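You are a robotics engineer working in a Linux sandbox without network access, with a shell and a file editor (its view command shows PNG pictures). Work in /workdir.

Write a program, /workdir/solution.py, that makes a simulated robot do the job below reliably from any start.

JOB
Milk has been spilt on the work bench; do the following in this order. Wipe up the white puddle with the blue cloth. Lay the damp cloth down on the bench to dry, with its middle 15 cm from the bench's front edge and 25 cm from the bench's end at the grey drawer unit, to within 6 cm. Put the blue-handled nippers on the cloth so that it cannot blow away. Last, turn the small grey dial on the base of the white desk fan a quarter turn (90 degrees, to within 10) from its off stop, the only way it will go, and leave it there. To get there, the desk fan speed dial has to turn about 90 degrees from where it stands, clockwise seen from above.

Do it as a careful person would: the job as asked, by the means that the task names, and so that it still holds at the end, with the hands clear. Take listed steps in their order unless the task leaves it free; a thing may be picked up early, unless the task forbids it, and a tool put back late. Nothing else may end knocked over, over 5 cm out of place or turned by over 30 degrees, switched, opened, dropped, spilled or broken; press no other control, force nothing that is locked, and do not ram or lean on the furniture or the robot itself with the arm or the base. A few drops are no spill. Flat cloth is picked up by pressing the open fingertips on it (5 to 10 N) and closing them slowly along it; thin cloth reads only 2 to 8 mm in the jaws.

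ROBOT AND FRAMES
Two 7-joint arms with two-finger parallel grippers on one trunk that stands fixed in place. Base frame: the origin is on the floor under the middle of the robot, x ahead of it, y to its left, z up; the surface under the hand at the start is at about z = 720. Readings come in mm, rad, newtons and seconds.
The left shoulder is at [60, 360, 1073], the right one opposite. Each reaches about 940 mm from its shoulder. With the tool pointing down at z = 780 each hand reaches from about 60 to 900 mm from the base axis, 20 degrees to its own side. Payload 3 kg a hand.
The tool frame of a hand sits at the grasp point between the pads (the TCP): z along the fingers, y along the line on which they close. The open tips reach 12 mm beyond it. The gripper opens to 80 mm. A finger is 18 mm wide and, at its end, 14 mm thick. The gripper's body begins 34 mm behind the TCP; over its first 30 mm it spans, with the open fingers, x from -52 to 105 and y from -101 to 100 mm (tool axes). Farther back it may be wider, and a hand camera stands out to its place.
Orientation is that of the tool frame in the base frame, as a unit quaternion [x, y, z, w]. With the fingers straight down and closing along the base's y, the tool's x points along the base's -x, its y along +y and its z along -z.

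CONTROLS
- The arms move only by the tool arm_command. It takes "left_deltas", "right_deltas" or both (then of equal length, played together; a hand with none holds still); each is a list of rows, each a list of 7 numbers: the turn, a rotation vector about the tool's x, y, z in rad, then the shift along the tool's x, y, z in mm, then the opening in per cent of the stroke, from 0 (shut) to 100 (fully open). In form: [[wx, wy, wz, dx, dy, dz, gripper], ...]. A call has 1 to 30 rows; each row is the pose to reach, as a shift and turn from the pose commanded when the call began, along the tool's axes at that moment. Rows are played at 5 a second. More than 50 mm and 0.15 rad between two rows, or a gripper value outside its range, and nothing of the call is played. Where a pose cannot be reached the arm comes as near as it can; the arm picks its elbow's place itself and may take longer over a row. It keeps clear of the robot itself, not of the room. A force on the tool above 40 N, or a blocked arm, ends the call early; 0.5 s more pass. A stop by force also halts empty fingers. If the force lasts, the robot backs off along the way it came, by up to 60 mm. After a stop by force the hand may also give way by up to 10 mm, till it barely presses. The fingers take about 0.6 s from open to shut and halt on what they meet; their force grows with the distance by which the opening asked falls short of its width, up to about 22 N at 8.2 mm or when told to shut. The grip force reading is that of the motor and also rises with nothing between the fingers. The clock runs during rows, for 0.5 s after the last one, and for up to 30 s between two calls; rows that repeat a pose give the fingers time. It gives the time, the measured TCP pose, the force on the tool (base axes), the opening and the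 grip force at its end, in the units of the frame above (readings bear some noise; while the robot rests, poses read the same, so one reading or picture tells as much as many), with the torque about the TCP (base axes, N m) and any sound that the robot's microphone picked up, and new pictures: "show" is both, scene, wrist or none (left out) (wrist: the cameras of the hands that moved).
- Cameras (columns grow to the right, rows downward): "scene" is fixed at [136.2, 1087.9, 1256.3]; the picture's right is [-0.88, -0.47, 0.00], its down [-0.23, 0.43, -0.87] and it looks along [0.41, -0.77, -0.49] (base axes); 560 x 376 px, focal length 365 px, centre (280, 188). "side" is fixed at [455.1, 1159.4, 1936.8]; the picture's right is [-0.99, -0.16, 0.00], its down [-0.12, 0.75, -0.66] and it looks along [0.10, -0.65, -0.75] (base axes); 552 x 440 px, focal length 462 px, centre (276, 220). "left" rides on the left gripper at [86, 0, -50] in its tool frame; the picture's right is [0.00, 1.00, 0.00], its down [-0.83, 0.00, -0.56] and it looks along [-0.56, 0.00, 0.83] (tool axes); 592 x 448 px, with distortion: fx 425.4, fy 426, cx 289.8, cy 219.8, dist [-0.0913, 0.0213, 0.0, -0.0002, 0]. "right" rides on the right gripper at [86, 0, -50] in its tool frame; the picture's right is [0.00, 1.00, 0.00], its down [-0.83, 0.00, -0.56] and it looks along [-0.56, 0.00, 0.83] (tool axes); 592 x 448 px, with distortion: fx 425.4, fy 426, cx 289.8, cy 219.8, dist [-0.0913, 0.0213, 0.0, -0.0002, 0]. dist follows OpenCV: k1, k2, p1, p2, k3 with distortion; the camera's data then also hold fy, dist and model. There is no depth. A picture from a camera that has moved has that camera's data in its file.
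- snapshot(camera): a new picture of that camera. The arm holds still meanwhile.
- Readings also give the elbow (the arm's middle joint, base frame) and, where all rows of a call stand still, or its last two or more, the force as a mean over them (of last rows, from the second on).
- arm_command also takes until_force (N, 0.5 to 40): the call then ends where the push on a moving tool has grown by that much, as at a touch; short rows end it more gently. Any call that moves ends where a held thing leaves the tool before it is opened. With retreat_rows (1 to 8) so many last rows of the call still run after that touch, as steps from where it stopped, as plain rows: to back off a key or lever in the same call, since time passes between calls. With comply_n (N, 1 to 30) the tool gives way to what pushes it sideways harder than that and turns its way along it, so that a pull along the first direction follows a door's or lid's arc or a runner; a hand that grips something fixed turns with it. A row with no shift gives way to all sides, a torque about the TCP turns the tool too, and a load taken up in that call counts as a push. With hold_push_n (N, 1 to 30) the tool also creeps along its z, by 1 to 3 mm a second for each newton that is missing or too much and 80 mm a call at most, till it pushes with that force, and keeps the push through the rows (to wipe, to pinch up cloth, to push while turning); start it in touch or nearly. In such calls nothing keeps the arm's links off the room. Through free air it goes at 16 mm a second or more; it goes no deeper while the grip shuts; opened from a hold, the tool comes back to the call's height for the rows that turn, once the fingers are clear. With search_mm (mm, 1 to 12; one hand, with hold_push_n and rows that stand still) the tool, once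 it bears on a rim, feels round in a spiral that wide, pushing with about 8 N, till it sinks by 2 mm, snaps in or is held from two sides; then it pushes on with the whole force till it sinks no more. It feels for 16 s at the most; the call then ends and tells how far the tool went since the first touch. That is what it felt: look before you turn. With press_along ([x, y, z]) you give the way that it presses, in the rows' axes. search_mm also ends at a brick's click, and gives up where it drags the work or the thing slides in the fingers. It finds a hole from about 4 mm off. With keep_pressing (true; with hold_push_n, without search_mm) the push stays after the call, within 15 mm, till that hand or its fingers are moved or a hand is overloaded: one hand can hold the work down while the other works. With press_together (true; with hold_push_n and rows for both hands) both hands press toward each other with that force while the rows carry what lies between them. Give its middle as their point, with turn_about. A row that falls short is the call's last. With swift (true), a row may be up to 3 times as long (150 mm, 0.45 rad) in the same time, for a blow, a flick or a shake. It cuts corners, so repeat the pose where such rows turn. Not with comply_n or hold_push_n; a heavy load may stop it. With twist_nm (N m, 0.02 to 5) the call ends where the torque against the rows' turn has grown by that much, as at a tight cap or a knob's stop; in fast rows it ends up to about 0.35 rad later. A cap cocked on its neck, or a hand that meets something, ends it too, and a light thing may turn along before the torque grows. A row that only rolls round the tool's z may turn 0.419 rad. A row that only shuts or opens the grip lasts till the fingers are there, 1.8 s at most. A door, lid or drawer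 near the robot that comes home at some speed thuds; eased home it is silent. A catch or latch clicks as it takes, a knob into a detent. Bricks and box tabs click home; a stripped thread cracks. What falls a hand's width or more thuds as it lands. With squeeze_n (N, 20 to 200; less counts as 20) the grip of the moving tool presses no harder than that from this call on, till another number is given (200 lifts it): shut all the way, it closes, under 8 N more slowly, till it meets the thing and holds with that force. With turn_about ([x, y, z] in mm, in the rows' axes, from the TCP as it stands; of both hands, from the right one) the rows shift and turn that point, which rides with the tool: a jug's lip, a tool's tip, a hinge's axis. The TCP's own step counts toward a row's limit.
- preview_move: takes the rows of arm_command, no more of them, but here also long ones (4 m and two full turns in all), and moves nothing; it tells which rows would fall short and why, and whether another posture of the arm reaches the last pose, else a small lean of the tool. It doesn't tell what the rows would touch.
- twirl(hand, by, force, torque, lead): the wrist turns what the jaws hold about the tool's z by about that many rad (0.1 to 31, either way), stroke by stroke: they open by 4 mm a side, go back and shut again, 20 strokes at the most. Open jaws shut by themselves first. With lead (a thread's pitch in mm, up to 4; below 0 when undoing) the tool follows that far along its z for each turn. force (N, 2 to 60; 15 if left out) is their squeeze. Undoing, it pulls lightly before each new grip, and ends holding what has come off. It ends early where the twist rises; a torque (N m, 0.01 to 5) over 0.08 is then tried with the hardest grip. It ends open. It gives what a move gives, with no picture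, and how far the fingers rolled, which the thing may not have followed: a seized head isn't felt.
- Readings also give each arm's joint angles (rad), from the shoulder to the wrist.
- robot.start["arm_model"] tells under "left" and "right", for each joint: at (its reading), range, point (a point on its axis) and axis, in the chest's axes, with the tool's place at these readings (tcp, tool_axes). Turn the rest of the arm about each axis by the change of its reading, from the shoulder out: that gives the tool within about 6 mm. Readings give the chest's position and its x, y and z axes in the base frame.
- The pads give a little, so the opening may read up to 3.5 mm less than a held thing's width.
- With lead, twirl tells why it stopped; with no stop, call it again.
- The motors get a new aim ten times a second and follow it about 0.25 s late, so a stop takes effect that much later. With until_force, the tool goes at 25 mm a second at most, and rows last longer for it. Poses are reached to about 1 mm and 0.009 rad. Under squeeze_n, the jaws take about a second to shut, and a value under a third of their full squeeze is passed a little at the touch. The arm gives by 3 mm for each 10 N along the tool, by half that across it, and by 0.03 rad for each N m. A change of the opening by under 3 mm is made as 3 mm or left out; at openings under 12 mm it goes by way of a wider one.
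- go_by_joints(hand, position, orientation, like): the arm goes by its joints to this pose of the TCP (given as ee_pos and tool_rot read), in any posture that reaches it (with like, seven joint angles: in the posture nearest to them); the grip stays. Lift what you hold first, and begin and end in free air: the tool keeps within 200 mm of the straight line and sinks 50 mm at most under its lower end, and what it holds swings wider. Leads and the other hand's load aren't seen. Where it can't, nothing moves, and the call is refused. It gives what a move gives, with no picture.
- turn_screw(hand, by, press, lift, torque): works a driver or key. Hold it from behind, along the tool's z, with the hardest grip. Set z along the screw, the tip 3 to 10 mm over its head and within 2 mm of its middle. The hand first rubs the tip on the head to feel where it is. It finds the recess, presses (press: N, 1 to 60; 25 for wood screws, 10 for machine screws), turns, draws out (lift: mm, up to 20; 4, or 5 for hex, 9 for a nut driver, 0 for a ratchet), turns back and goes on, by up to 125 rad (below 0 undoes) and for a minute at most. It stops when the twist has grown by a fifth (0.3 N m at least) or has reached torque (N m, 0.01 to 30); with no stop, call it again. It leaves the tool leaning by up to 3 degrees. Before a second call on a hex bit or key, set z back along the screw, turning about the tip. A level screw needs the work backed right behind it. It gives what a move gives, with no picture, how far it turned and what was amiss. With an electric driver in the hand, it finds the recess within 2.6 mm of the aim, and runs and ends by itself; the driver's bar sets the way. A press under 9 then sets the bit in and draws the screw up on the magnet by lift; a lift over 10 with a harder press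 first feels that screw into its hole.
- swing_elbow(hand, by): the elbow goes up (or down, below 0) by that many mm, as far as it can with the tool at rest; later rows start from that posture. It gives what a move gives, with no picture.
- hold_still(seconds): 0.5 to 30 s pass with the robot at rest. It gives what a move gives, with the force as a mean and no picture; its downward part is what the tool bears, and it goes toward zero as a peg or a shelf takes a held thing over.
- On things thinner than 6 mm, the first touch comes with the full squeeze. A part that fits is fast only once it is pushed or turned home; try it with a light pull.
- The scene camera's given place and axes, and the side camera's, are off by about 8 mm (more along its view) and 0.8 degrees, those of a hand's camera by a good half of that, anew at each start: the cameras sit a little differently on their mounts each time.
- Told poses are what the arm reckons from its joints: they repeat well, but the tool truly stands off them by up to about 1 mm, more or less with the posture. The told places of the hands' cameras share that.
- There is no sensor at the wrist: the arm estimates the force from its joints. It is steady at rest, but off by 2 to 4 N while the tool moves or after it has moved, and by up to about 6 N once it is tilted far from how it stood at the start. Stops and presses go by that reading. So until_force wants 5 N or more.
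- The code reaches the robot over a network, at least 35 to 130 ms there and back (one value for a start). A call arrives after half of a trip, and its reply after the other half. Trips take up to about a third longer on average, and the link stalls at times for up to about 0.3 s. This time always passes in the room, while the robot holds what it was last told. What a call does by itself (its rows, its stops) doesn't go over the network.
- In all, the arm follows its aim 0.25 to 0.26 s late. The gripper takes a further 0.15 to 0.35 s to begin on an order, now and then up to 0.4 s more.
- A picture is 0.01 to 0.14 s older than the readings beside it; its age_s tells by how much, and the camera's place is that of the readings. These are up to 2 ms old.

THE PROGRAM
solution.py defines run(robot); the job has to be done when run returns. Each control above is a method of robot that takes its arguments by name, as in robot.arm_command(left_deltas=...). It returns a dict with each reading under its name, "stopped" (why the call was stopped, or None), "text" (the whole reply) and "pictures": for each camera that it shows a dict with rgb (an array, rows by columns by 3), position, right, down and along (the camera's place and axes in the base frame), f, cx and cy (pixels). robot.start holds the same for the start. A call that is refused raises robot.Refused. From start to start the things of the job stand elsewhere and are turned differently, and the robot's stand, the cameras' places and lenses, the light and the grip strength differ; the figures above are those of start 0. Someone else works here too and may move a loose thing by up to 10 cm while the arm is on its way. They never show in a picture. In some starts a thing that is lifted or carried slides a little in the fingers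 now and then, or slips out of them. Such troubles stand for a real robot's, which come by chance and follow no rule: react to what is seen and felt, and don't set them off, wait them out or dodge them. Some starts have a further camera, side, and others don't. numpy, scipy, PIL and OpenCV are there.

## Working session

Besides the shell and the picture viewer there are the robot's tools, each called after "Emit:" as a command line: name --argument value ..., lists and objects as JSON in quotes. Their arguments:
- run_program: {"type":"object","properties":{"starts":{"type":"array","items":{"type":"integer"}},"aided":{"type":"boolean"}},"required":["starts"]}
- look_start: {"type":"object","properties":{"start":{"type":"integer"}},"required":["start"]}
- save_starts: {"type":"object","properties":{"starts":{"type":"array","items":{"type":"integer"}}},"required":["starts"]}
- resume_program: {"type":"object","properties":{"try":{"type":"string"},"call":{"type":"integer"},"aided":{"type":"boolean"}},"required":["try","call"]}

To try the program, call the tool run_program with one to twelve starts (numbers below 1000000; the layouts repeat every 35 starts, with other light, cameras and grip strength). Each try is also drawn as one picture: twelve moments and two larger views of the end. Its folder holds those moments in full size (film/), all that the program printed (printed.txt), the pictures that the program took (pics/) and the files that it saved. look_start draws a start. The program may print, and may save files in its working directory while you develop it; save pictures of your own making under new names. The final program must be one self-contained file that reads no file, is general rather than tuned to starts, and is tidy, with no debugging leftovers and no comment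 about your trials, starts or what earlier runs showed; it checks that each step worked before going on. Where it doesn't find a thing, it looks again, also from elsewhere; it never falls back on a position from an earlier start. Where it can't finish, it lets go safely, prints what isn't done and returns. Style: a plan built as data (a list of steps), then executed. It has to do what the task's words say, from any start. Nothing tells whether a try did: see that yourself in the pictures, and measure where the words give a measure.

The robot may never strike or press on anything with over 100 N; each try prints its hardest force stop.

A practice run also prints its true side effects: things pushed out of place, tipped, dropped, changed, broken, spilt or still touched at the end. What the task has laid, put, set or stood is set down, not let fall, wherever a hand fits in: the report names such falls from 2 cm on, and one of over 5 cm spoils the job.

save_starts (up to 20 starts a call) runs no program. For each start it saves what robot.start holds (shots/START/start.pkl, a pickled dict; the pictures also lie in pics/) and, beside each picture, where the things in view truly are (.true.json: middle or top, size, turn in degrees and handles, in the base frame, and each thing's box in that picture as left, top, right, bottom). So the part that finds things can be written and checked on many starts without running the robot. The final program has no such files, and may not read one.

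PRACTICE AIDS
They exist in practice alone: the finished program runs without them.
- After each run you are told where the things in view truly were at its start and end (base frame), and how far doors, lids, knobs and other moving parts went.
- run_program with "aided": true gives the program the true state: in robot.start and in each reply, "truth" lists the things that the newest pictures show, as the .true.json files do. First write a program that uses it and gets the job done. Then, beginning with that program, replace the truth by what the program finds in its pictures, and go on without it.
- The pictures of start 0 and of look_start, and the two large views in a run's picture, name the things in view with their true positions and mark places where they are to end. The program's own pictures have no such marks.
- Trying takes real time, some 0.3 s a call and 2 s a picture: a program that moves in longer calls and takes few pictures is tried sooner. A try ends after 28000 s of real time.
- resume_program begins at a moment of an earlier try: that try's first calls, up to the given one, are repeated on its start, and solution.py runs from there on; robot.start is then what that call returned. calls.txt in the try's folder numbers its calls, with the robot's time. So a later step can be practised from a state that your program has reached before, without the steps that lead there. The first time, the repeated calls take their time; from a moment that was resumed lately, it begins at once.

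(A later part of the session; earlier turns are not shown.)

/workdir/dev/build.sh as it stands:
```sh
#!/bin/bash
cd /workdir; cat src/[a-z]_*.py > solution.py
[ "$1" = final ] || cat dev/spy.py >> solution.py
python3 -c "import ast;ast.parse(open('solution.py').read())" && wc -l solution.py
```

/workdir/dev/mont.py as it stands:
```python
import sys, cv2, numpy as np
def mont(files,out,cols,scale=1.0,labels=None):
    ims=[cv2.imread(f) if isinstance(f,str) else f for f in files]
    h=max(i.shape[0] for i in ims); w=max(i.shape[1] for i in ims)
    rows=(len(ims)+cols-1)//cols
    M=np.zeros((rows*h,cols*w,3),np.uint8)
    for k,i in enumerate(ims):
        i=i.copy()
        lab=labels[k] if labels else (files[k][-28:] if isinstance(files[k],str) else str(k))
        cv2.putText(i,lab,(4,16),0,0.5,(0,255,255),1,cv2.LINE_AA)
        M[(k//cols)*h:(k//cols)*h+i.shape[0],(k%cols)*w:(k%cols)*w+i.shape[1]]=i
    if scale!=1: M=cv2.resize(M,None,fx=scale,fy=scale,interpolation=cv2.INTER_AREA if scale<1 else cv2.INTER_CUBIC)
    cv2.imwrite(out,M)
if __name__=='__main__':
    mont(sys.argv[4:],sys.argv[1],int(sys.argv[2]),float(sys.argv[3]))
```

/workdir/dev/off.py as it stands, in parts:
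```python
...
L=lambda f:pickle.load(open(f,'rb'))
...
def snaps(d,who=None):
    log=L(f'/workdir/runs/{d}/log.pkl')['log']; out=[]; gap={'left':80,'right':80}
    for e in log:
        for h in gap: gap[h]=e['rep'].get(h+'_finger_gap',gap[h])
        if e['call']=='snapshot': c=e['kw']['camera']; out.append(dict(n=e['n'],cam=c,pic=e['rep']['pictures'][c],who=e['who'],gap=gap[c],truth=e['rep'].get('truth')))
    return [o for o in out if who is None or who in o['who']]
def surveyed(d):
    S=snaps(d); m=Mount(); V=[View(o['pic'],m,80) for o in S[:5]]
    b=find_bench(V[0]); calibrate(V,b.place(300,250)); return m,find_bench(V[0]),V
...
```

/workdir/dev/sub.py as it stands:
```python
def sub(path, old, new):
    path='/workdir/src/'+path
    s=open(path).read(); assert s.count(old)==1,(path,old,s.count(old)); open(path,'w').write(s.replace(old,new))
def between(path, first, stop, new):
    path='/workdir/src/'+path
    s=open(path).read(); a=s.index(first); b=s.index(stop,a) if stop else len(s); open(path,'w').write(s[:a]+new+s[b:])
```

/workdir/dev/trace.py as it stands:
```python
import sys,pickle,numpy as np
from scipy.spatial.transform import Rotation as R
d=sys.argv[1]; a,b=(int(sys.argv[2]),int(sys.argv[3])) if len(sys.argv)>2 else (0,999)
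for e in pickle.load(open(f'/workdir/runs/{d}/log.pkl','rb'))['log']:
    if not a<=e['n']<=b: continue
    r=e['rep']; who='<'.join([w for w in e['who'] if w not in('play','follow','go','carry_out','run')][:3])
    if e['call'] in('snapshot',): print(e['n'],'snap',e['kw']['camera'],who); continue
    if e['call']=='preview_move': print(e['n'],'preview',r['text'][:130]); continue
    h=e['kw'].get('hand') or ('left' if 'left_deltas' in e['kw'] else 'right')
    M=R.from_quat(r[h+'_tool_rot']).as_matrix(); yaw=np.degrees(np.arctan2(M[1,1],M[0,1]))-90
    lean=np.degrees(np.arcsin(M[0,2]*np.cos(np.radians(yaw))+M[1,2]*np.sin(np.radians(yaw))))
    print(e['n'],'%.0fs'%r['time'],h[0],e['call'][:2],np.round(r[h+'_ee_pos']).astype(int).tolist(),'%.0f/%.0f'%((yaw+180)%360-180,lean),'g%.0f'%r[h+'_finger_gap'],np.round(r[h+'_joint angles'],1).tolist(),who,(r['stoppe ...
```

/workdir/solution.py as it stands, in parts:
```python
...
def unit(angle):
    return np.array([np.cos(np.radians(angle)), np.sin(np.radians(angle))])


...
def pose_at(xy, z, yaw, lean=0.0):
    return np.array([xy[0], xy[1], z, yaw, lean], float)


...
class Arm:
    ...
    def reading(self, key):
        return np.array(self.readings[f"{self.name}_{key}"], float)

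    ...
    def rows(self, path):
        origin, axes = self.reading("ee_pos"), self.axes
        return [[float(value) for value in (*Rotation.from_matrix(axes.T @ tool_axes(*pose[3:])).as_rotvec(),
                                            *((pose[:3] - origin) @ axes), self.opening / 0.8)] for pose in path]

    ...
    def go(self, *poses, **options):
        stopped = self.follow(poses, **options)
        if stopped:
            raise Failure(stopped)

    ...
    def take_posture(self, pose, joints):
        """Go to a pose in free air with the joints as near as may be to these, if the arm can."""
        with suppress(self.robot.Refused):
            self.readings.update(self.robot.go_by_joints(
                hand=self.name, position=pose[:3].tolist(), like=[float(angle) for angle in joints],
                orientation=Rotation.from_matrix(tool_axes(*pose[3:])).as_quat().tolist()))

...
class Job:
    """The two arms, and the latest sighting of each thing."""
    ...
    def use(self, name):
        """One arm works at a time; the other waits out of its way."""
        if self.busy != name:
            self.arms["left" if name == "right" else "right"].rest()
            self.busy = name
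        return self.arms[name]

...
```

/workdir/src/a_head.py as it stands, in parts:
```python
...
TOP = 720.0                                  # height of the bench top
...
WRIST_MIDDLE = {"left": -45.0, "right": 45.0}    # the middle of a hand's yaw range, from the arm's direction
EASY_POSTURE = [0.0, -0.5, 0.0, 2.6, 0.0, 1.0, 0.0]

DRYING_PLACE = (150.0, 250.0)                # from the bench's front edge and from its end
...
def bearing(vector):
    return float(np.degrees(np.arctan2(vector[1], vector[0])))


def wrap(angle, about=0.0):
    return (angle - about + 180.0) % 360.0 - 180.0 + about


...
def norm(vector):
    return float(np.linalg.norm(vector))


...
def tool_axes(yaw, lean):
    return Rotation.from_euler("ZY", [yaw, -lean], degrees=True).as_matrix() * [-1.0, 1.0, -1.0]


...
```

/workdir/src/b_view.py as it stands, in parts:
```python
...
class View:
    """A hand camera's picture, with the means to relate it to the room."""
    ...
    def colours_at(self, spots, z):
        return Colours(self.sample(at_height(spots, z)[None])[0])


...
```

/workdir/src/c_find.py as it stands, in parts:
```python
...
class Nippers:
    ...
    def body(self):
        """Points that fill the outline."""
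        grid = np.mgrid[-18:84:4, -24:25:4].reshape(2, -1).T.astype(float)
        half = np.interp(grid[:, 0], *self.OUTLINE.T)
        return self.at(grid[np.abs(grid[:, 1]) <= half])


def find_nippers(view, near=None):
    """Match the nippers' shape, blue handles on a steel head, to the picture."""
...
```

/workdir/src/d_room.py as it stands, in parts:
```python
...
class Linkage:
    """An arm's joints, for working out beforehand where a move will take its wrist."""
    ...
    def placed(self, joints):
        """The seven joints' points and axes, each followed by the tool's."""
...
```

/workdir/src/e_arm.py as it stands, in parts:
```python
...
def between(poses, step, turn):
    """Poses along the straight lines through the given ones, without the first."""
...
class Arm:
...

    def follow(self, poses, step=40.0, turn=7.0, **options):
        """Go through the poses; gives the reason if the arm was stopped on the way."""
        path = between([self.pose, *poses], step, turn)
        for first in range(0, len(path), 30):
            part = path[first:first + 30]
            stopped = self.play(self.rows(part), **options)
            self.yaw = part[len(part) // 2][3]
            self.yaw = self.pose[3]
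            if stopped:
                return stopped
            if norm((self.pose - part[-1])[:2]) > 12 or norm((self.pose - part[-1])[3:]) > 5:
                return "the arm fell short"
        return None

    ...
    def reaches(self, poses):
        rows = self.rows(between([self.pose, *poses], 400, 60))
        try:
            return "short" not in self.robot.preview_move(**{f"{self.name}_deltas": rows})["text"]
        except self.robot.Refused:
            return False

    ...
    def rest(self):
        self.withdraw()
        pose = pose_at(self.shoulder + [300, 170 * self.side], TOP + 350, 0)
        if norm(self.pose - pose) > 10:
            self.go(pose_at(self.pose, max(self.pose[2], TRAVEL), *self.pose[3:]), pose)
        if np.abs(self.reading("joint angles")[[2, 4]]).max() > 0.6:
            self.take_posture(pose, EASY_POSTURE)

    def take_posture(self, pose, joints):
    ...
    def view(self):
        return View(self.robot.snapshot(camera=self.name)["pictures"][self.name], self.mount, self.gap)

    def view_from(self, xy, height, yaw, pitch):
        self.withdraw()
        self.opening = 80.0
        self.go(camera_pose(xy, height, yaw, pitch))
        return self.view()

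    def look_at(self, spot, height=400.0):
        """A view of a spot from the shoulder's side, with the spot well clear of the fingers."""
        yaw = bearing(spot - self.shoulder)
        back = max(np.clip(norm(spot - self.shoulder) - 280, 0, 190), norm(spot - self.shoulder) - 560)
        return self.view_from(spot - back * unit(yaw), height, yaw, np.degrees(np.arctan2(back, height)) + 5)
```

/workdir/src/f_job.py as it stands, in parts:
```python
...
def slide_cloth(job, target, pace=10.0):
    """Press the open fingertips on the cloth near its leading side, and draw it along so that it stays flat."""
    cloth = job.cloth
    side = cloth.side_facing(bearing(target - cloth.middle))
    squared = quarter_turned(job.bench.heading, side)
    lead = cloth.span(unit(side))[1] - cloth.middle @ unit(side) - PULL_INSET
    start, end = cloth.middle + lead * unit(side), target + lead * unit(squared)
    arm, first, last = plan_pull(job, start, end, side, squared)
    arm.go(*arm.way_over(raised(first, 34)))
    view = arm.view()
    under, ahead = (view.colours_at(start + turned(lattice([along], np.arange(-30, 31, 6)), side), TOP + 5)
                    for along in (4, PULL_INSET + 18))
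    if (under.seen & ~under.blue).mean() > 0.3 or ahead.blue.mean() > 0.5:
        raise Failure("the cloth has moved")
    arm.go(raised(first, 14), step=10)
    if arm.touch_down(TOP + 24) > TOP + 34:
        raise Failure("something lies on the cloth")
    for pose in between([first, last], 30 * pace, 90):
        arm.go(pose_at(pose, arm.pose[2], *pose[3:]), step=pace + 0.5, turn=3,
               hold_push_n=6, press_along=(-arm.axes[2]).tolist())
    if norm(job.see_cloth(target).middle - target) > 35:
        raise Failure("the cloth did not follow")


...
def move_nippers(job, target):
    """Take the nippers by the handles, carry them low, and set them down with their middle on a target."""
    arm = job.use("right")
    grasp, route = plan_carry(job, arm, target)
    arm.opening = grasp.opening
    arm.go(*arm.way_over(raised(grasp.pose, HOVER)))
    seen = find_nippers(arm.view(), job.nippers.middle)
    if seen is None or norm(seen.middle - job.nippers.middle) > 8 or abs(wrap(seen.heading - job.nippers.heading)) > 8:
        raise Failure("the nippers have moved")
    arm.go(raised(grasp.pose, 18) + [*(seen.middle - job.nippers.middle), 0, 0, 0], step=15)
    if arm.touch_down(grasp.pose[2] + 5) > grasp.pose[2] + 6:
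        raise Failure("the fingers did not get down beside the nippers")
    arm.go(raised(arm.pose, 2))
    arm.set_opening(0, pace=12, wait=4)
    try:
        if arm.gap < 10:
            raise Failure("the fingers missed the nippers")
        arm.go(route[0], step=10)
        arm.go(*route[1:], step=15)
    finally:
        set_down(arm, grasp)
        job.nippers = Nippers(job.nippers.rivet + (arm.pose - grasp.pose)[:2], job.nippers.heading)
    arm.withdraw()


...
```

```bash
cd /workdir && head -c 2500 runs/015_start25/printed.txt; python3 dev/trace.py 015_start25 12 128 | grep -v snap | cut -c1-170
```

```text
  ! 21 ['play', 'follow', 'go', 'move_nippers', 'park_nippers'] right hand out of reach, approached as far as the arm can: row 1 (row 1: joint 4 at its end (1 is at the shoulder); short by 9.0 mm and 0.0 
  ! 22 ['play', 'follow', 'touch_down', 'move_nippers', 'park_nippers'] right hand out of reach, approached as far as the arm can: row 2 (row 2: the arm would meet the robot's body; short by 6.0 mm and 0.0 rad)
clear the cloth's way to the puddle: the fingers did not get down beside the nippers
  ! 45 ['play', 'set_opening', 'set_down', 'move_nippers', 'park_nippers'] heard: thud
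  ! 126 ['play', 'set_opening', 'set_down', 'move_nippers', 'weigh_down_cloth'] heard: thud
  ! 128 ['play', 'follow', 'go', 'withdraw', 'move_nippers'] right hand out of reach, approached as far as the arm can: row 1 (row 1: the arm would meet the robot's body; short by 21.0 mm and 0.0 rad)
  ! 129 ['play', 'follow', 'go', 'withdraw', 'view_from'] right hand out of reach, approached as far as the arm can: row 1 (row 1: the arm would meet the robot's body; short by 13.0 mm and 0.0 rad)
  ! 130 ['play', 'follow', 'go', 'withdraw', 'view_from'] right hand out of reach, approached as far as the arm can: row 1 (row 1: the arm can't take that pose from this posture; short by 37.0 mm an
  ! 131 ['play', 'follow', 'go', 'view_from', 'look_at'] stopped in row 1 (right hand): the arm was blocked (arm near the robot's body); the commanded pose is now the measured one
put the nippers on the cloth: stopped in row 1 (right hand): the arm was blocked (arm near the robot's body); the commanded pose is now the measured one
  ! 132 ['play', 'follow', 'go', 'withdraw', 'view_from'] right hand out of reach, approached as far as the arm can: row 1 (row 1: the arm would meet the robot's body; short by 13.0 mm and 0.0 rad)
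  ! 133 ['play', 'follow', 'go', 'withdraw', 'view_from'] right hand out of reach, approached as far as the arm can: row 1 (row 1: the arm can't take that pose from this posture; short by 37.0 mm an
  ! 134 ['play', 'follow', 'go', 'view_from', 'look_at'] stopped in row 1 (right hand): the arm was blocked (arm near the robot's body); the commanded pose is now the measured one
put the nippers on the cloth: stopped in row 1 (right hand): the arm was blocked (arm near the robot's body); the commanded pose is now the measured one
  ! 135 ['play', 'follow', 'go', 'withdraw', 'view_from'] right hand out of reach, approached as far as the arm can: row 1 (row 1: the arm would meet the robot12 20s r ar [351, -167, 1051] 34/-14 g80 [0.3, -0.5, 0.3, 2.5, 0.1, 1.3, -0.1] view_from<look_at<look_at 
14 22s r ar [376, -25, 1065] 47/-4 g80 [0.4, -0.2, 0.4, 2.3, 0.1, 1.1, -0.1] view_from<look_at<look_at 
16 24s r ar [413, -394, 1053] -5/-12 g80 [-0.1, -0.4, 0.0, 2.5, 0.0, 1.3, -0.0] view_from<look_at<seek 
18 preview every row is in reach
19 30s r ar [344, -394, 814] 66/0 g66 [1.0, -0.1, -1.3, 3.0, -0.6, 0.2, -0.9] move_nippers<park_nippers 
21 30s r ar [344, -394, 811] 66/0 g66 [1.1, -0.1, -1.4, 3.0, -0.5, 0.1, -0.9] move_nippers<park_nippers 
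22 32s r ar [344, -394, 811] 66/0 g66 [1.1, -0.1, -1.4, 3.0, -0.5, 0.1, -0.9] touch_down<move_nippers<park_nippers 
23 33s r ar [344, -394, 852] 66/-0 g66 [0.7, -0.4, -1.1, 3.0, -0.9, 0.5, -0.7] withdraw<view_from<look_at 
24 34s r ar [343, -394, 980] 66/-0 g80 [0.6, -1.0, -0.8, 3.0, -0.7, 1.1, -0.7] withdraw<view_from<look_at 
25 37s r ar [392, -392, 1036] -6/-28 g80 [0.5, -0.4, -0.6, 2.4, -0.1, 1.5, 0.2] view_from<look_at<seek 
27 preview right hand would fall short: row 4, 5, 6, 7 (row 4: the arm would meet the robot's body; short by 78.0 mm and 0.0 rad; another pos
28 preview right hand would fall short: row 4, 5, 6 (row 4: joint 4 at its end (1 is at the shoulder); short by 77.0 mm and 0.0 rad; another 
29 preview right hand would fall short: row 4, 5, 6, 7 (row 4: joint 4 at its end (1 is at the shoulder); short by 78.0 mm and 0.0 rad; anoth
30 preview right hand would fall short: row 4, 5, 6, 7 (row 4: the arm would meet the robot's body; short by 78.0 mm and 0.0 rad; another pos
31 preview right hand would fall short: row 4, 5, 6 (row 4: joint 4 at its end (1 is at the shoulder); short by 79.0 mm and 0.0 rad; another 
32 preview right hand would fall short: row 3, 4, 5, 6 (row 3: joint 4 at its end (1 is at the shoulder); short by 78.0 mm and 0.0 rad; anoth
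33 preview right hand would fall short: row 4 (row 4: joint 4 at its end (1 is at the shoulder); short by 71.0 mm and 0.0 rad; another postur
34 preview every row is in reach
35 45s r ar [346, -395, 814] -114/0 g66 [-1.4, -0.7, 1.7, 2.9, 1.4, 0.7, 0.9] move_nippers<park_nippers 
37 47s r ar [348, -393, 752] -114/-0 g66 [-1.7, -0.8, 2.1, 2.8, 1.7, 0.7, 0.7] move_nippers<park_nippers 
38 49s r ar [348, -394, 732] -114/-0 g66 [-1.8, -0.9, 2.2, 2.8, 1.8, 0.7, 0.7] touch_down<move_nippers<park_nippers stopped in row
39 50s r ar [348, -394, 734] -114/-1 g66 [-1.8, -0.9, 2.1, 2.8, 1.8, 0.7, 0.7] move_nippers<park_nippers 
40 53s r ar [348, -394, 734] -114/-1 g33 [-1.8, -0.9, 2.1, 2.8, 1.8, 0.7, 0.7] set_opening<move_nippers<park_nippers 
41 54s r ar [345, -394, 762] -114/0 g33 [-1.7, -0.8, 2.0, 2.8, 1.7, 0.7, 0.8] move_nippers<park_nippers 
42 57s r ar [538, -384, 762] -114/0 g33 [-2.0, -1.0, 2.1, 2.3, 1.4, 0.9, 1.1] move_nippers<park_nippers 
43 60s r ar [538, -383, 735] -114/-0 g33 [-2.0, -1.1, 2.1, 2.3, 1.4, 0.8, 1.0] touch_down<set_down<move_nippers stopped in row
44 61s r ar [538, -383, 736] -114/0 g33 [-2.0, -1.0, 2.1, 2.3, 1.5, 0.8, 1.0] set_down<move_nippers<park_nippers 
45 64s r ar [538, -383, 736] -114/0 g64 [-2.0, -1.1, 2.1, 2.3, 1.5, 0.8, 1.0] set_opening<set_down<move_nippers 
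46 65s r ar [538, -384, 776] -114/0 g64 [-1.9, -1.0, 2.0, 2.3, 1.4, 0.9, 1.1] withdraw<move_nippers<park_nippers 
47 66s r ar [538, -384, 980] -114/-0 g80 [-1.6, -0.8, 1.4, 2.3, 0.9, 1.2, 1.3] withdraw<move_nippers<park_nippers 
48 70s r ar [434, -373, 1065] -2/-3 g80 [-1.0, -0.7, 0.8, 2.5, 0.5, 1.3, -0.5] view_from<look_at<seek 
50 72s r ar [340, -158, 1046] 36/-18 g80 [-0.5, -0.8, 1.0, 2.5, 0.5, 1.5, -0.6] view_from<look_at<look_at 
52 74s r ar [430, 22, 1066] 46/-4 g80 [-0.9, -0.6, 1.5, 2.0, 0.6, 1.3, -0.5] view_from<look_at<look_at 
54 78s r ar [360, -529, 1068] 0/0 g80 [-1.1, -0.7, 0.5, 2.7, 0.4, 1.2, -0.8] rest<use<plan_pull 
55 preview every row is in reach
56 83s l ar [426, 100, 769] -2/-15 g80 [0.5, 0.4, 0.1, 2.4, 0.2, 0.6, 0.4] slide_cloth<wipe 
58 84s l ar [426, 101, 751] -1/-15 g80 [0.5, 0.5, 0.1, 2.4, 0.2, 0.5, 0.4] slide_cloth<wipe 
59 86s l ar [427, 100, 738] -1/-15 g80 [0.5, 0.5, 0.1, 2.4, 0.2, 0.5, 0.4] touch_down<slide_cloth<wipe stopped in row
60 90s l ar [275, 98, 737] 0/-15 g80 [0.5, 0.4, 0.3, 2.7, 0.3, 0.2, 0.5] slide_cloth<wipe 
61 91s l ar [274, 99, 775] 0/-15 g80 [0.5, 0.2, 0.3, 2.8, 0.4, 0.3, 0.5] withdraw<view_from<look_at 
62 92s l ar [275, 98, 980] 0/-15 g80 [0.5, -0.4, 0.3, 2.7, 0.3, 1.1, 0.6] withdraw<view_from<look_at 
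63 95s l ar [322, 124, 1052] -42/-14 g80 [0.5, -0.4, 0.2, 2.5, 0.1, 1.3, -0.1] view_from<look_at<look_at 
65 98s l ar [360, 529, 1071] -0/0 g80 [-0.1, -0.7, -0.4, 2.7, -0.3, 1.1, -0.3] rest<use<plan_pull 
66 preview every row is in reach
67 104s r ar [348, 15, 874] 90/-0 g80 [-0.9, -0.5, 1.9, 2.4, 0.8, 0.7, -1.2] slide_cloth<wipe 
68 106s r ar [348, 16, 770] 90/-0 g80 [-1.2, -0.7, 2.3, 2.4, 1.1, 0.6, -1.4] slide_cloth<wipe 
70 107s r ar [347, 16, 751] 90/-0 g80 [-1.3, -0.7, 2.4, 2.3, 1.2, 0.6, -1.4] slide_cloth<wipe 
71 109s r ar [348, 17, 736] 90/-0 g80 [-1.3, -0.8, 2.4, 2.3, 1.2, 0.5, -1.5] touch_down<slide_cloth<wipe stopped in row
72 114s r ar [350, -116, 736] 90/1 g80 [-1.4, -0.7, 2.4, 2.6, 1.4, 0.4, -1.9] slide_cloth<wipe 
73 118s r ar [353, -250, 736] 90/-0 g80 [-1.5, -0.7, 2.3, 2.7, 1.7, 0.5, -2.4] slide_cloth<wipe 
74 120s r ar [352, -251, 774] 90/-0 g80 [-1.4, -0.5, 2.1, 2.8, 1.5, 0.5, -2.2] withdraw<view_from<look_at 
75 121s r ar [351, -251, 981] 90/-0 g80 [-0.5, -1.0, 0.9, 2.9, 0.8, 1.1, -1.8] withdraw<view_from<look_at 
76 124s r ar [350, -172, 1045] 33/-19 g80 [-0.8, -1.1, 1.1, 2.4, 0.7, 1.7, -0.7] view_from<look_at<look_at 
78 126s r ar [360, -530, 1071] -0/-0 g80 [-1.3, -0.9, 0.7, 2.6, 0.5, 1.3, -1.0] rest<use<plan_pull 
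79 129s r go [360, -530, 1070] 0/0 g80 [-0.2, -0.7, -0.3, 2.7, -0.2, 1.1, -0.4] take_posture<rest<use 
80 preview every row is in reach
81 136s l ar [356, -90, 980] -90/-15 g80 [0.8, 0.2, 0.3, 2.0, -0.2, 1.2, -0.4] slide_cloth<wipe 
82 137s l ar [356, -90, 770] -90/-15 g80 [0.8, 0.6, 0.2, 2.0, -0.3, 0.8, -0.3] slide_cloth<wipe 
84 139s l ar [357, -89, 750] -90/-15 g80 [0.9, 0.6, 0.2, 2.0, -0.4, 0.7, -0.3] slide_cloth<wipe 
85 141s l ar [358, -90, 738] -90/-15 g80 [0.9, 0.7, 0.1, 2.0, -0.4, 0.7, -0.3] touch_down<slide_cloth<wipe stopped in row
86 146s l ar [351, 113, 737] -90/-15 g80 [0.7, 0.4, -0.0, 2.6, -0.6, 0.4, -0.3] slide_cloth<wipe 
87 147s l ar [352, 114, 775] -90/-15 g80 [0.7, 0.3, 0.0, 2.6, -0.5, 0.5, -0.4] withdraw<view_from<look_at 
88 149s l ar [351, 114, 981] -90/-15 g80 [0.7, -0.3, 0.1, 2.6, -0.2, 1.0, -0.7] withdraw<view_from<look_at 
89 151s l ar [300, 92, 1058] -48/-8 g80 [0.7, -0.5, 0.2, 2.6, 0.1, 1.2, -0.1] view_from<look_at<look_at 
91 154s l ar [361, 530, 1070] -0/0 g80 [-0.0, -0.7, -0.5, 2.7, -0.3, 1.2, -0.2] rest<use<look_at 
92 157s r ar [341, -158, 1046] 35/-18 g80 [0.3, -0.4, 0.3, 2.5, 0.1, 1.4, -0.1] view_from<look_at<look_at 
94 159s r ar [433, -374, 1065] -2/-3 g80 [-0.0, -0.5, -0.0, 2.6, 0.0, 1.1, -0.0] view_from<look_at<seek 
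96 162s r ar [284, -54, 1062] 54/-4 g80 [0.5, -0.5, 0.4, 2.6, 0.2, 1.1, -0.2] view_from<look_at<look_at 
98 preview every row is in reach
99 165s r ar [351, -45, 771] 90/-0 g80 [0.6, 0.4, 0.2, 2.6, -0.3, 0.2, -0.6] slide_cloth<lay_cloth 
101 166s r ar [351, -45, 749] 90/-0 g80 [0.7, 0.4, 0.1, 2.6, -0.3, 0.2, -0.5] slide_cloth<lay_cloth 
102 168s r ar [351, -45, 737] 90/0 g80 [0.7, 0.5, 0.1, 2.6, -0.3, 0.1, -0.5] touch_down<slide_cloth<lay_cloth stopped in row
103 173s r ar [351, -235, 736] 90/0 g80 [0.5, 0.4, -0.2, 2.9, -0.5, -0.1, -0.8] slide_cloth<lay_cloth 
104 177s r ar [350, -428, 736] 90/-0 g80 [-0.1, 0.4, -0.3, 2.9, -0.9, -0.2, -1.1] slide_cloth<lay_cloth 
105 178s r ar [351, -430, 775] 90/-0 g80 [-0.5, 0.2, 0.0, 2.9, -0.8, 0.0, -1.2] withdraw<view_from<look_at 
106 181s r ar [351, -429, 980] 90/-0 g80 [-0.6, -0.7, 0.5, 2.9, 0.4, 0.9, -2.1] withdraw<view_from<look_at 
107 184s r ar [393, -346, 1036] 3/-27 g80 [-1.2, -0.7, 1.1, 2.4, 0.4, 1.6, -0.5] view_from<look_at<look_at 
109 185s r ar [393, -347, 1035] 2/-27 g80 [-1.2, -0.7, 1.1, 2.4, 0.4, 1.6, -0.5] view_from<look_at<look_at 
111 186s r ar [393, -346, 1036] 2/-28 g80 [-1.2, -0.7, 1.1, 2.4, 0.4, 1.6, -0.5] view_from<look_at<look_at 
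113 187s r ar [432, -375, 1064] -2/-4 g80 [-1.1, -0.8, 0.9, 2.5, 0.6, 1.3, -0.5] view_from<look_at<seek 
115 preview every row is in reach
116 192s r ar [537, -383, 814] 66/-0 g66 [-0.9, 0.4, 0.7, 2.4, -0.7, 0.5, -0.7] move_nippers<weigh_down_cloth 
118 194s r ar [536, -386, 752] 66/0 g66 [-0.7, 0.6, 0.5, 2.4, -0.9, 0.4, -0.6] move_nippers<weigh_down_cloth 
119 196s r ar [536, -386, 732] 66/0 g66 [-0.7, 0.6, 0.5, 2.3, -0.9, 0.4, -0.5] touch_down<move_nippers<weigh_down_cloth stopped in row
120 197s r ar [536, -386, 734] 66/0 g66 [-0.7, 0.6, 0.5, 2.3, -0.9, 0.4, -0.6] move_nippers<weigh_down_cloth 
121 200s r ar [536, -386, 734] 66/0 g34 [-0.7, 0.6, 0.5, 2.3, -0.9, 0.4, -0.6] set_opening<move_nippers<weigh_down_cloth 
122 202s r ar [536, -384, 762] 66/-0 g34 [-0.7, 0.6, 0.6, 2.4, -0.8, 0.4, -0.6] move_nippers<weigh_down_cloth 
123 205s r ar [347, -353, 762] 66/0 g34 [-0.6, 0.3, 0.3, 2.8, -1.4, 0.1, -0.0] move_nippers<weigh_down_cloth 
124 208s r ar [347, -353, 739] 66/0 g34 [-0.5, 0.4, 0.2, 2.7, -1.7, 0.1, 0.2] touch_down<set_down<move_nippers stopped in row
125 208s r ar [347, -353, 740] 66/0 g34 [-0.5, 0.4, 0.2, 2.7, -1.7, 0.1, 0.2] set_down<move_nippers<weigh_down_cloth 
126 212s r ar [347, -353, 740] 66/0 g63 [-0.5, 0.4, 0.2, 2.7, -1.7, 0.1, 0.2] set_opening<set_down<move_nippers 
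127 213s r ar [347, -354, 779] 66/0 g63 [-0.6, 0.2, 0.4, 2.9, -1.2, 0.1, -0.3] withdraw<move_nippers<weigh_down_cloth 
128 215s r ar [347, -353, 792] 66/0 g80 [-0.7, 0.1, 0.5, 3.0, -0.9, 0.1, -0.5] withdraw<move_nippers<weigh_down_cloth 
```

```bash
cd /workdir && cat > /tmp/q.py <<'E'
exec(open('/workdir/dev/off.py').read())
st=L('runs/015_start25/log.pkl')['start']; K=Linkage(st,'right')
for j4 in (2.6,2.7,2.8,2.85,2.9,2.95,3.0,3.037):
    P,A=K.placed(np.array([0,0,0,j4,0,1,0.])); print(j4,round(norm(P[5]-P[0])))
P,A=K.placed(K.angles); print((P[5]-P[7])@A[7:].T)
import re
for d in sorted(glob.glob('runs/01[2-5]*/log.pkl')):
    for e in L(d)['log']:
        t=e['rep'].get('text','')
        if e['call']=='arm_command' and 'out of reach' in t and e['n']<131:
            h='left' if 'left_deltas' in e['kw'] else 'right'; print(d[5:16],e['n'],np.round(e['rep'][h+'_joint angles'],2),re.search(r'\(row \d+: (.*?);',t).group(1))
for e in L('runs/015_start25/log.pkl')['log']:
    if e['n'] in (27,32): print(e['rep']['text'])
E
python3 /tmp/q.py
```

```text
2.6 352
2.7 321
2.8 290
2.85 273
2.9 257
2.95 241
3.0 225
3.037 213
[  87.35664    9.77608 -207.01944]
013_start60 30 [-0.36  0.89  0.24  2.02  0.   -0.57 -0.26] joint 6 at its end (1 is at the shoulder)
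015_start25 21 [ 1.14 -0.08 -1.44  3.03 -0.55  0.14 -0.9 ] joint 4 at its end (1 is at the shoulder)
015_start25 22 [ 1.14 -0.08 -1.44  3.03 -0.55  0.14 -0.9 ] the arm would meet the robot's body
015_start25 128 [-0.75  0.13  0.52  2.97 -0.88  0.08 -0.5 ] the arm would meet the robot's body
015_start25 129 [-0.76  0.12  0.54  2.98 -0.86  0.08 -0.52] the arm would meet the robot's body
015_start25 130 [-0.76  0.12  0.54  2.98 -0.86  0.08 -0.52] the arm can't take that pose from this posture
right hand would fall short: row 4, 5, 6, 7 (row 4: the arm would meet the robot's body; short by 78.0 mm and 0.0 rad; another posture of the arm reaches the last pose)
right hand would fall short: row 3, 4, 5, 6 (row 3: joint 4 at its end (1 is at the shoulder); short by 78.0 mm and 0.0 rad; another posture of the arm reaches the last pose)
```

```bash
cd /workdir && cat > /tmp/z.py <<'E'

def run(robot):
    import re
    job = Job(robot); arm = job.use("right")
    for b in (0, 30, 55):
      for yaw in (-90, -45, 0, 45, 90, 135, 180):
        pose = pose_at(arm.shoulder + 420 * unit(b), 1000, b + yaw)
        arm.go(pose); arm.take_posture(pose, [np.radians(b), -0.1, 0, 2.5, 0, 0.8, np.radians(-yaw)])
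        out = []
        for z in (736, 765, 810, 866, 930, 980):
            radii = np.arange(400, 150, -10)
            path = [pose_at(pose, z, b + yaw)] + [pose_at(arm.shoulder + r * unit(b), z, b + yaw) for r in radii]
            t = robot.preview_move(right_deltas=arm.rows(path))['text']
            m = re.search(r'\(row (\d+): (.*?);', t)
            out.append(f"{z}:{radii[max(int(m.group(1)) - 2, 0)]}{'B' if 'body' in m.group(2) else 'J' + m.group(2)[6]}" if m else f'{z}:ok')
        print(b, yaw, arm.reading('joint angles').round(1), *out)
E
cat src/[a-z]_*.py /tmp/z.py > solution.py
```

```text
(no output)
```

Emit:
run_program --starts '[25]' --aided true

```text
start 25: the program ran to its end; ended at 89 s after 171 calls; force stops 0; side effects: none; picture: runs/016_start25/film.png
truly, at the start (base frame, mm): microfibre cloth middle [502.0, 98.0, 723.0], its own corners [[403.0, 202.0, 725.0], [398.0, 5.0, 723.0], [596.0, -2.0, 723.0], [602.0, 195.0, 724.0]], 100% lying open; bare front of the bench top [325.0, -20.0, 720.0], turned -90.0 degrees; blue end nippers middle [355.0, -392.0, 725.0], turned -106.0 degrees; desk fan speed dial middle [785.0, -450.0, 767.0], turned to 0.0 degrees (shut 0.0, open 120.0); single runner middle [600.0, -80.0, 742.0], turned -90.0 degrees; single notch middle [555.0, -80.0, 726.0], turned -90.0 degrees; spare end of the long tie wire middle [515.0, -79.0, 720.0], turned to 0.0 degrees (shut -130.0, open 130.0); single runner middle [600.0, -125.0, 742.0], turned -70.0 degrees; handle of the blue end nippers middle [335.0, -388.0, 725.0], turned to 15.0 degrees (shut 0.0, open 15.0); spare end of the long tie wire middle [515.0, -96.0, 720.0], turned to -0.0 degrees (shut -130.0, open 130.0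); single notch middle [555.0, -125.0, 726.0], turned -75.0 degrees; spare end of the long tie wire middle [516.0, -114.0, 720.0], turned 91.0 degrees; single runner middle [600.0, -170.0, 742.0], turned -50.0 degrees; shaft with a handle middle [638.0, 200.0, 728.0], turned -177.0 degrees; single notch middle [555.0, -170.0, 726.0], turned -60.0 degrees; white tub middle [700.0, -160.0, 753.0], turned -90.0 degrees
truly, at the end (base frame, mm): microfibre cloth middle [502.0, 98.0, 723.0], its own corners [[403.0, 202.0, 725.0], [398.0, 5.0, 723.0], [596.0, -2.0, 723.0], [602.0, 195.0, 724.0]], 100% lying open; bare front of the bench top [325.0, -20.0, 720.0], turned -90.0 degrees; blue end nippers middle [355.0, -392.0, 725.0], turned -106.0 degrees; desk fan speed dial middle [785.0, -450.0, 767.0], turned to 0.0 degrees (shut 0.0, open 120.0); spare end of the long tie wire middle [475.0, -79.0, 720.0], turned to 0.0 degrees (shut -130.0, open 130.0); spare end of the long tie wire middle [475.0, -96.0, 720.0], turned to -0.0 degrees (shut -130.0, open 130.0); spare end of the long tie wire middle [476.0, -114.0, 720.0], turned 91.0 degrees; spare end of the long tie wire middle [495.0, -79.0, 720.0], turned to 0.0 degrees (shut -130.0, open 130.0); spare end of the long tie wire middle [495.0, -96.0, 720.0], turned to -0.0 degrees (shut -130.0, open 130.0); spare end of the long tie wire middle [496.0, -114.0, 720.0], turned 91.0 degrees; spare end of the long tie wire middle [515.0, -79.0, 720.0], turned to 0.0 degrees (shut -130.0, open 130.0); spare end of the long tie wire middle [515.0, -96.0, 720.0], turned to -0.0 degrees (shut -130.0, open 130.0); spare end of the long tie wire middle [516.0, -114.0, 720.0], turned 91.0 degrees; single notch middle [555.0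, -80.0, 726.0], turned -90.0 degrees; spare end of the long tie wire middle [477.0, -211.0, 720.0], turned -89.0 degrees; single notch middle [555.0, -125.0, 726.0], turned -75.0 degrees
truly, parts that move: desk fan speed dial turns from 0 (shut) to 120 (open) degrees: 0 at the start, 0 to 0 on the way, 0 at the end; spare end of the long tie wire turns from -130 (shut) to 130 (open) degrees: 0 at the start, 0 to 0 on the way, 0 at the end; handle of the blue end nippers turns from 0 (shut) to 15 (open) degrees: 15 at the start, 15 to 15 on the way, 15 at the end; spare end of the long tie wire turns from -130 (shut) to 130 (open) degrees: -0 at the start, -0 to -0 on the way, -0 at the end; spare end of the long tie wire turns from -130 (shut) to 130 (open) degrees: 0 at the start, 0 to 0 on the way, 0 at the end; desk fan vanes turns from 0 (shut) to 180 (open) degrees: 0 at the start, 0 to 0 on the way, 0 at the end; spare end of the long tie wire turns from -130 (shut) to 130 (open) degrees: 0 at the start, 0 to 0 on the way, 0 at the end; spare end of the long tie wire turns from -130 (shut) to 130 (open) degrees: -0 at the start, -0 to -0 on the way, -0 at the end
0 -90 [-0.2 -0.3  0.2  2.6  0.1  0.8  1.5] 736:190B 765:190B 810:240J4 866:250J4 930:240J2 980:220J2
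0 -45 [-0.  -0.3  0.   2.6  0.   0.8  0.8] 736:160B 765:160B 810:240J4 866:250J4 930:240J2 980:220J2
0 0 [ 0.  -0.3 -0.   2.6 -0.   0.8  0. ] 736:200B 765:200B 810:240J4 866:250J4 930:240J2 980:220J2
0 45 [ 0.  -0.3 -0.   2.6 -0.   0.8 -0.8] 736:160B 765:160B 810:240J4 866:250J4 930:240J2 980:210J2
0 90 [ 0.  -0.3 -0.   2.6 -0.   0.9 -1.6] 736:210J4 765:190B 810:240J4 866:250J4 930:240J2 980:220J4
0 135 [ 0.  -0.3 -0.   2.6 -0.   0.8 -2.3] 736:ok 765:ok 810:240J4 866:250J4 930:240J2 980:220J2
0 180 [ 0.2 -0.3 -0.2  2.6 -0.1  0.8 -3.1] 736:ok 765:ok 810:270J4 866:270B 930:250B 980:220J2
30 -90 [ 0.4 -0.3  0.2  2.6  0.1  0.8  1.5] 736:200B 765:200B 810:240J4 866:250J4 930:240J2 980:210J2
30 -45 [ 0.5 -0.3  0.   2.6  0.   0.9  0.8] 736:160B 765:160B 810:240J4 866:250J4 930:240J2 980:220J2
30 0 [ 0.5 -0.3  0.   2.6  0.   0.8 -0. ] 736:210B 765:200J4 810:240J4 866:250J4 930:240J2 980:210J2
30 45 [ 0.5 -0.3  0.   2.6 -0.   0.8 -0.8] 736:180B 765:160B 810:240J4 866:260J4 930:240J2 980:220J2
30 90 [ 0.6 -0.3 -0.   2.6 -0.   0.8 -1.6] 736:200B 765:200B 810:240J4 866:250J4 930:240J2 980:220B
30 135 [ 0.6 -0.3 -0.   2.6 -0.   0.8 -2.3] 736:160B 765:160B 810:240J4 866:250J4 930:240J2 980:220J2
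30 180 [ 0.7 -0.3 -0.1  2.6 -0.1  0.8 -3.1] 736:ok 765:ok 810:270J4 866:270B 930:250B 980:210J2
55 -90 [ 0.9 -0.3  0.   2.6  0.   0.8  1.6] 736:240B 765:200B 810:240J4 866:250J4 930:240J2 980:220J2
55 -45 [ 0.9 -0.3  0.   2.6  0.   0.8  0.8] 736:210B 765:160B 810:240J4 866:250J4 930:240J2 980:210J2
55 0 [ 1.  -0.3 -0.   2.6 -0.   0.8  0. ] 736:260B 765:200J4 810:240J4 866:250J4 930:240J2 980:220J2
55 45 [ 0.9 -0.3  0.   2.6  0.   0.8 -0.8] 736:270B 765:160B 810:240J4 866:260J4 930:240J2 980:210J2
55 90 [ 1.  -0.3 -0.   2.6 -0.   0.8 -1.6] 736:240B 765:200B 810:240J4 866:250J4 930:240J2 980:220J2
55 135 [ 1.  -0.3 -0.1  2.6 -0.   0.8 -2.3] 736:210B 765:160B 810:240J4 866:250J4 930:240J2 980:210J2
55 180 [ 1.1 -0.3 -0.1  2.6 -0.1  0.9 -3.1] 736:260B 765:ok 810:270J4 866:270B 930:250B 980:220J2
```

```bash
cd /workdir && cat > /tmp/e.py <<'E'
exec(open('/workdir/dev/sub.py').read())
sub('a_head.py','''EASY_POSTURE = [0.0, -0.5, 0.0, 2.6, 0.0, 1.0, 0.0]
''','''SHOULDER_HEIGHT = 1073.0
WRIST_BACK, WRIST_ASIDE = 207.0, 88.0        # where the wrist sits, along the tool's axis and off it
FOLDED = 260.0                               # how near the wrist may come to the shoulder
''')
sub('e_arm.py','''    def follow(self, poses, step=40.0, turn=7.0, **options):
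        """Go through the poses; gives the reason if the arm was stopped on the way."""
        path = between([self.pose, *poses], step, turn)
''','''    def kept_off(self, pose):
        """The pose, moved outward where the arm would fold up too far; poses on the bench stay as they are."""
        wrist = pose[:3] - WRIST_BACK * tool_axes(*pose[3:])[:, 2]
        away = wrist[:2] - self.shoulder
        needed = WRIST_ASIDE + np.sqrt(max(FOLDED ** 2 - (wrist[2] - SHOULDER_HEIGHT) ** 2, 0))
        push = np.clip(needed - norm(away), 0, max(pose[2] - TOP - 35, 0))
        return pose + [*(push * unit(bearing(away))), 0, 0, 0]

    def follow(self, poses, step=40.0, turn=7.0, **options):
        """Go through the poses; gives the reason if the arm was stopped on the way."""
        path = between([self.pose, *map(self.kept_off, between([self.pose, *poses], step, turn))], step + 1, turn + 0.5)
''')
sub('e_arm.py','''        rows = self.rows(between([self.pose, *poses], 400, 60))
        try:
''','''        paths = [between([self.pose, *poses], step, 45) for step in (50, 100, 400)]
        rows = self.rows(map(self.kept_off, next((path for path in paths if len(path) <= 30), paths[-1])))
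        try:
''')
sub('e_arm.py','''        if np.abs(self.reading("joint angles")[[2, 4]]).max() > 0.6:
            self.take_posture(pose, EASY_POSTURE)
''','''        self.untwist()

    def untwist(self):
        """Bring the elbow back over the line from the shoulder to the hand, where it has drifted off."""
        if np.abs(self.reading("joint angles")[[2, 4]]).max() > 0.55:
            outward = bearing(self.pose[:2] - self.shoulder)
            self.take_posture(self.pose, [np.radians(outward), -0.4, 0, 2.5, 0, 1.2, np.radians(outward - self.pose[3])])
''')
sub('e_arm.py','''        return self.view_from(spot - back * unit(yaw), height, yaw, np.degrees(np.arctan2(back, height)) + 5)
''','''        view = self.view_from(spot - back * unit(yaw), height, yaw, np.degrees(np.arctan2(back, height)) + 5)
        self.untwist()
        return view
''')
sub('f_job.py','''    seen = find_nippers(arm.view(), job.nippers.middle)
    if seen is None''','''    view = arm.view()
    in_sight = view.colours_at(job.nippers.body(), TOP + 7).seen.mean() > 0.7
    seen = find_nippers(view, job.nippers.middle) if in_sight else job.nippers
    if seen is None''')
E
python3 /tmp/e.py; dev/build.sh; cat > /tmp/q.py <<'E'
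exec(open('/workdir/dev/off.py').read())
for d in sys.argv[1:]:
    m,b,V=surveyed(d); S=snaps(d)
    for i,o in enumerate(S):
        if o['who'][1]=='move_nippers':
            prev=find_nippers(View(S[i-1]['pic'],m,80)); v=View(o['pic'],m,o['gap']); n=find_nippers(v,prev.middle)
            print(d,o['n'],'seen %.2f'%v.colours_at(prev.body(),TOP+7).seen.mean(),n and (round(n.score,2),(n.middle-prev.middle).round(1),round(wrap(n.heading-prev.heading),1)))
E
python3 /tmp/q.py 012_start0 015_start12 015_start10 015_start25
```

```text
1208 solution.py
012_start0 22 seen 1.00 (np.float64(1.54), array([ 0.3, -0.1]), -0.4)
012_start0 109 seen 1.00 (np.float64(1.7), array([-0.8, -0.8]), -0.4)
015_start12 86 seen 1.00 (np.float64(1.59), array([-0.3,  0.1]), 0.1)
015_start10 88 seen 1.00 (np.float64(1.72), array([-0.6, -1.1]), -0.6)
015_start25 20 seen 1.00 (np.float64(1.51), array([ 0.4, -0.8]), -0.1)
015_start25 36 seen 1.00 (np.float64(1.64), array([1.6, 0.7]), 0.2)
015_start25 117 seen 1.00 (np.float64(1.51), array([-0. , -1.3]), 1.2)
```

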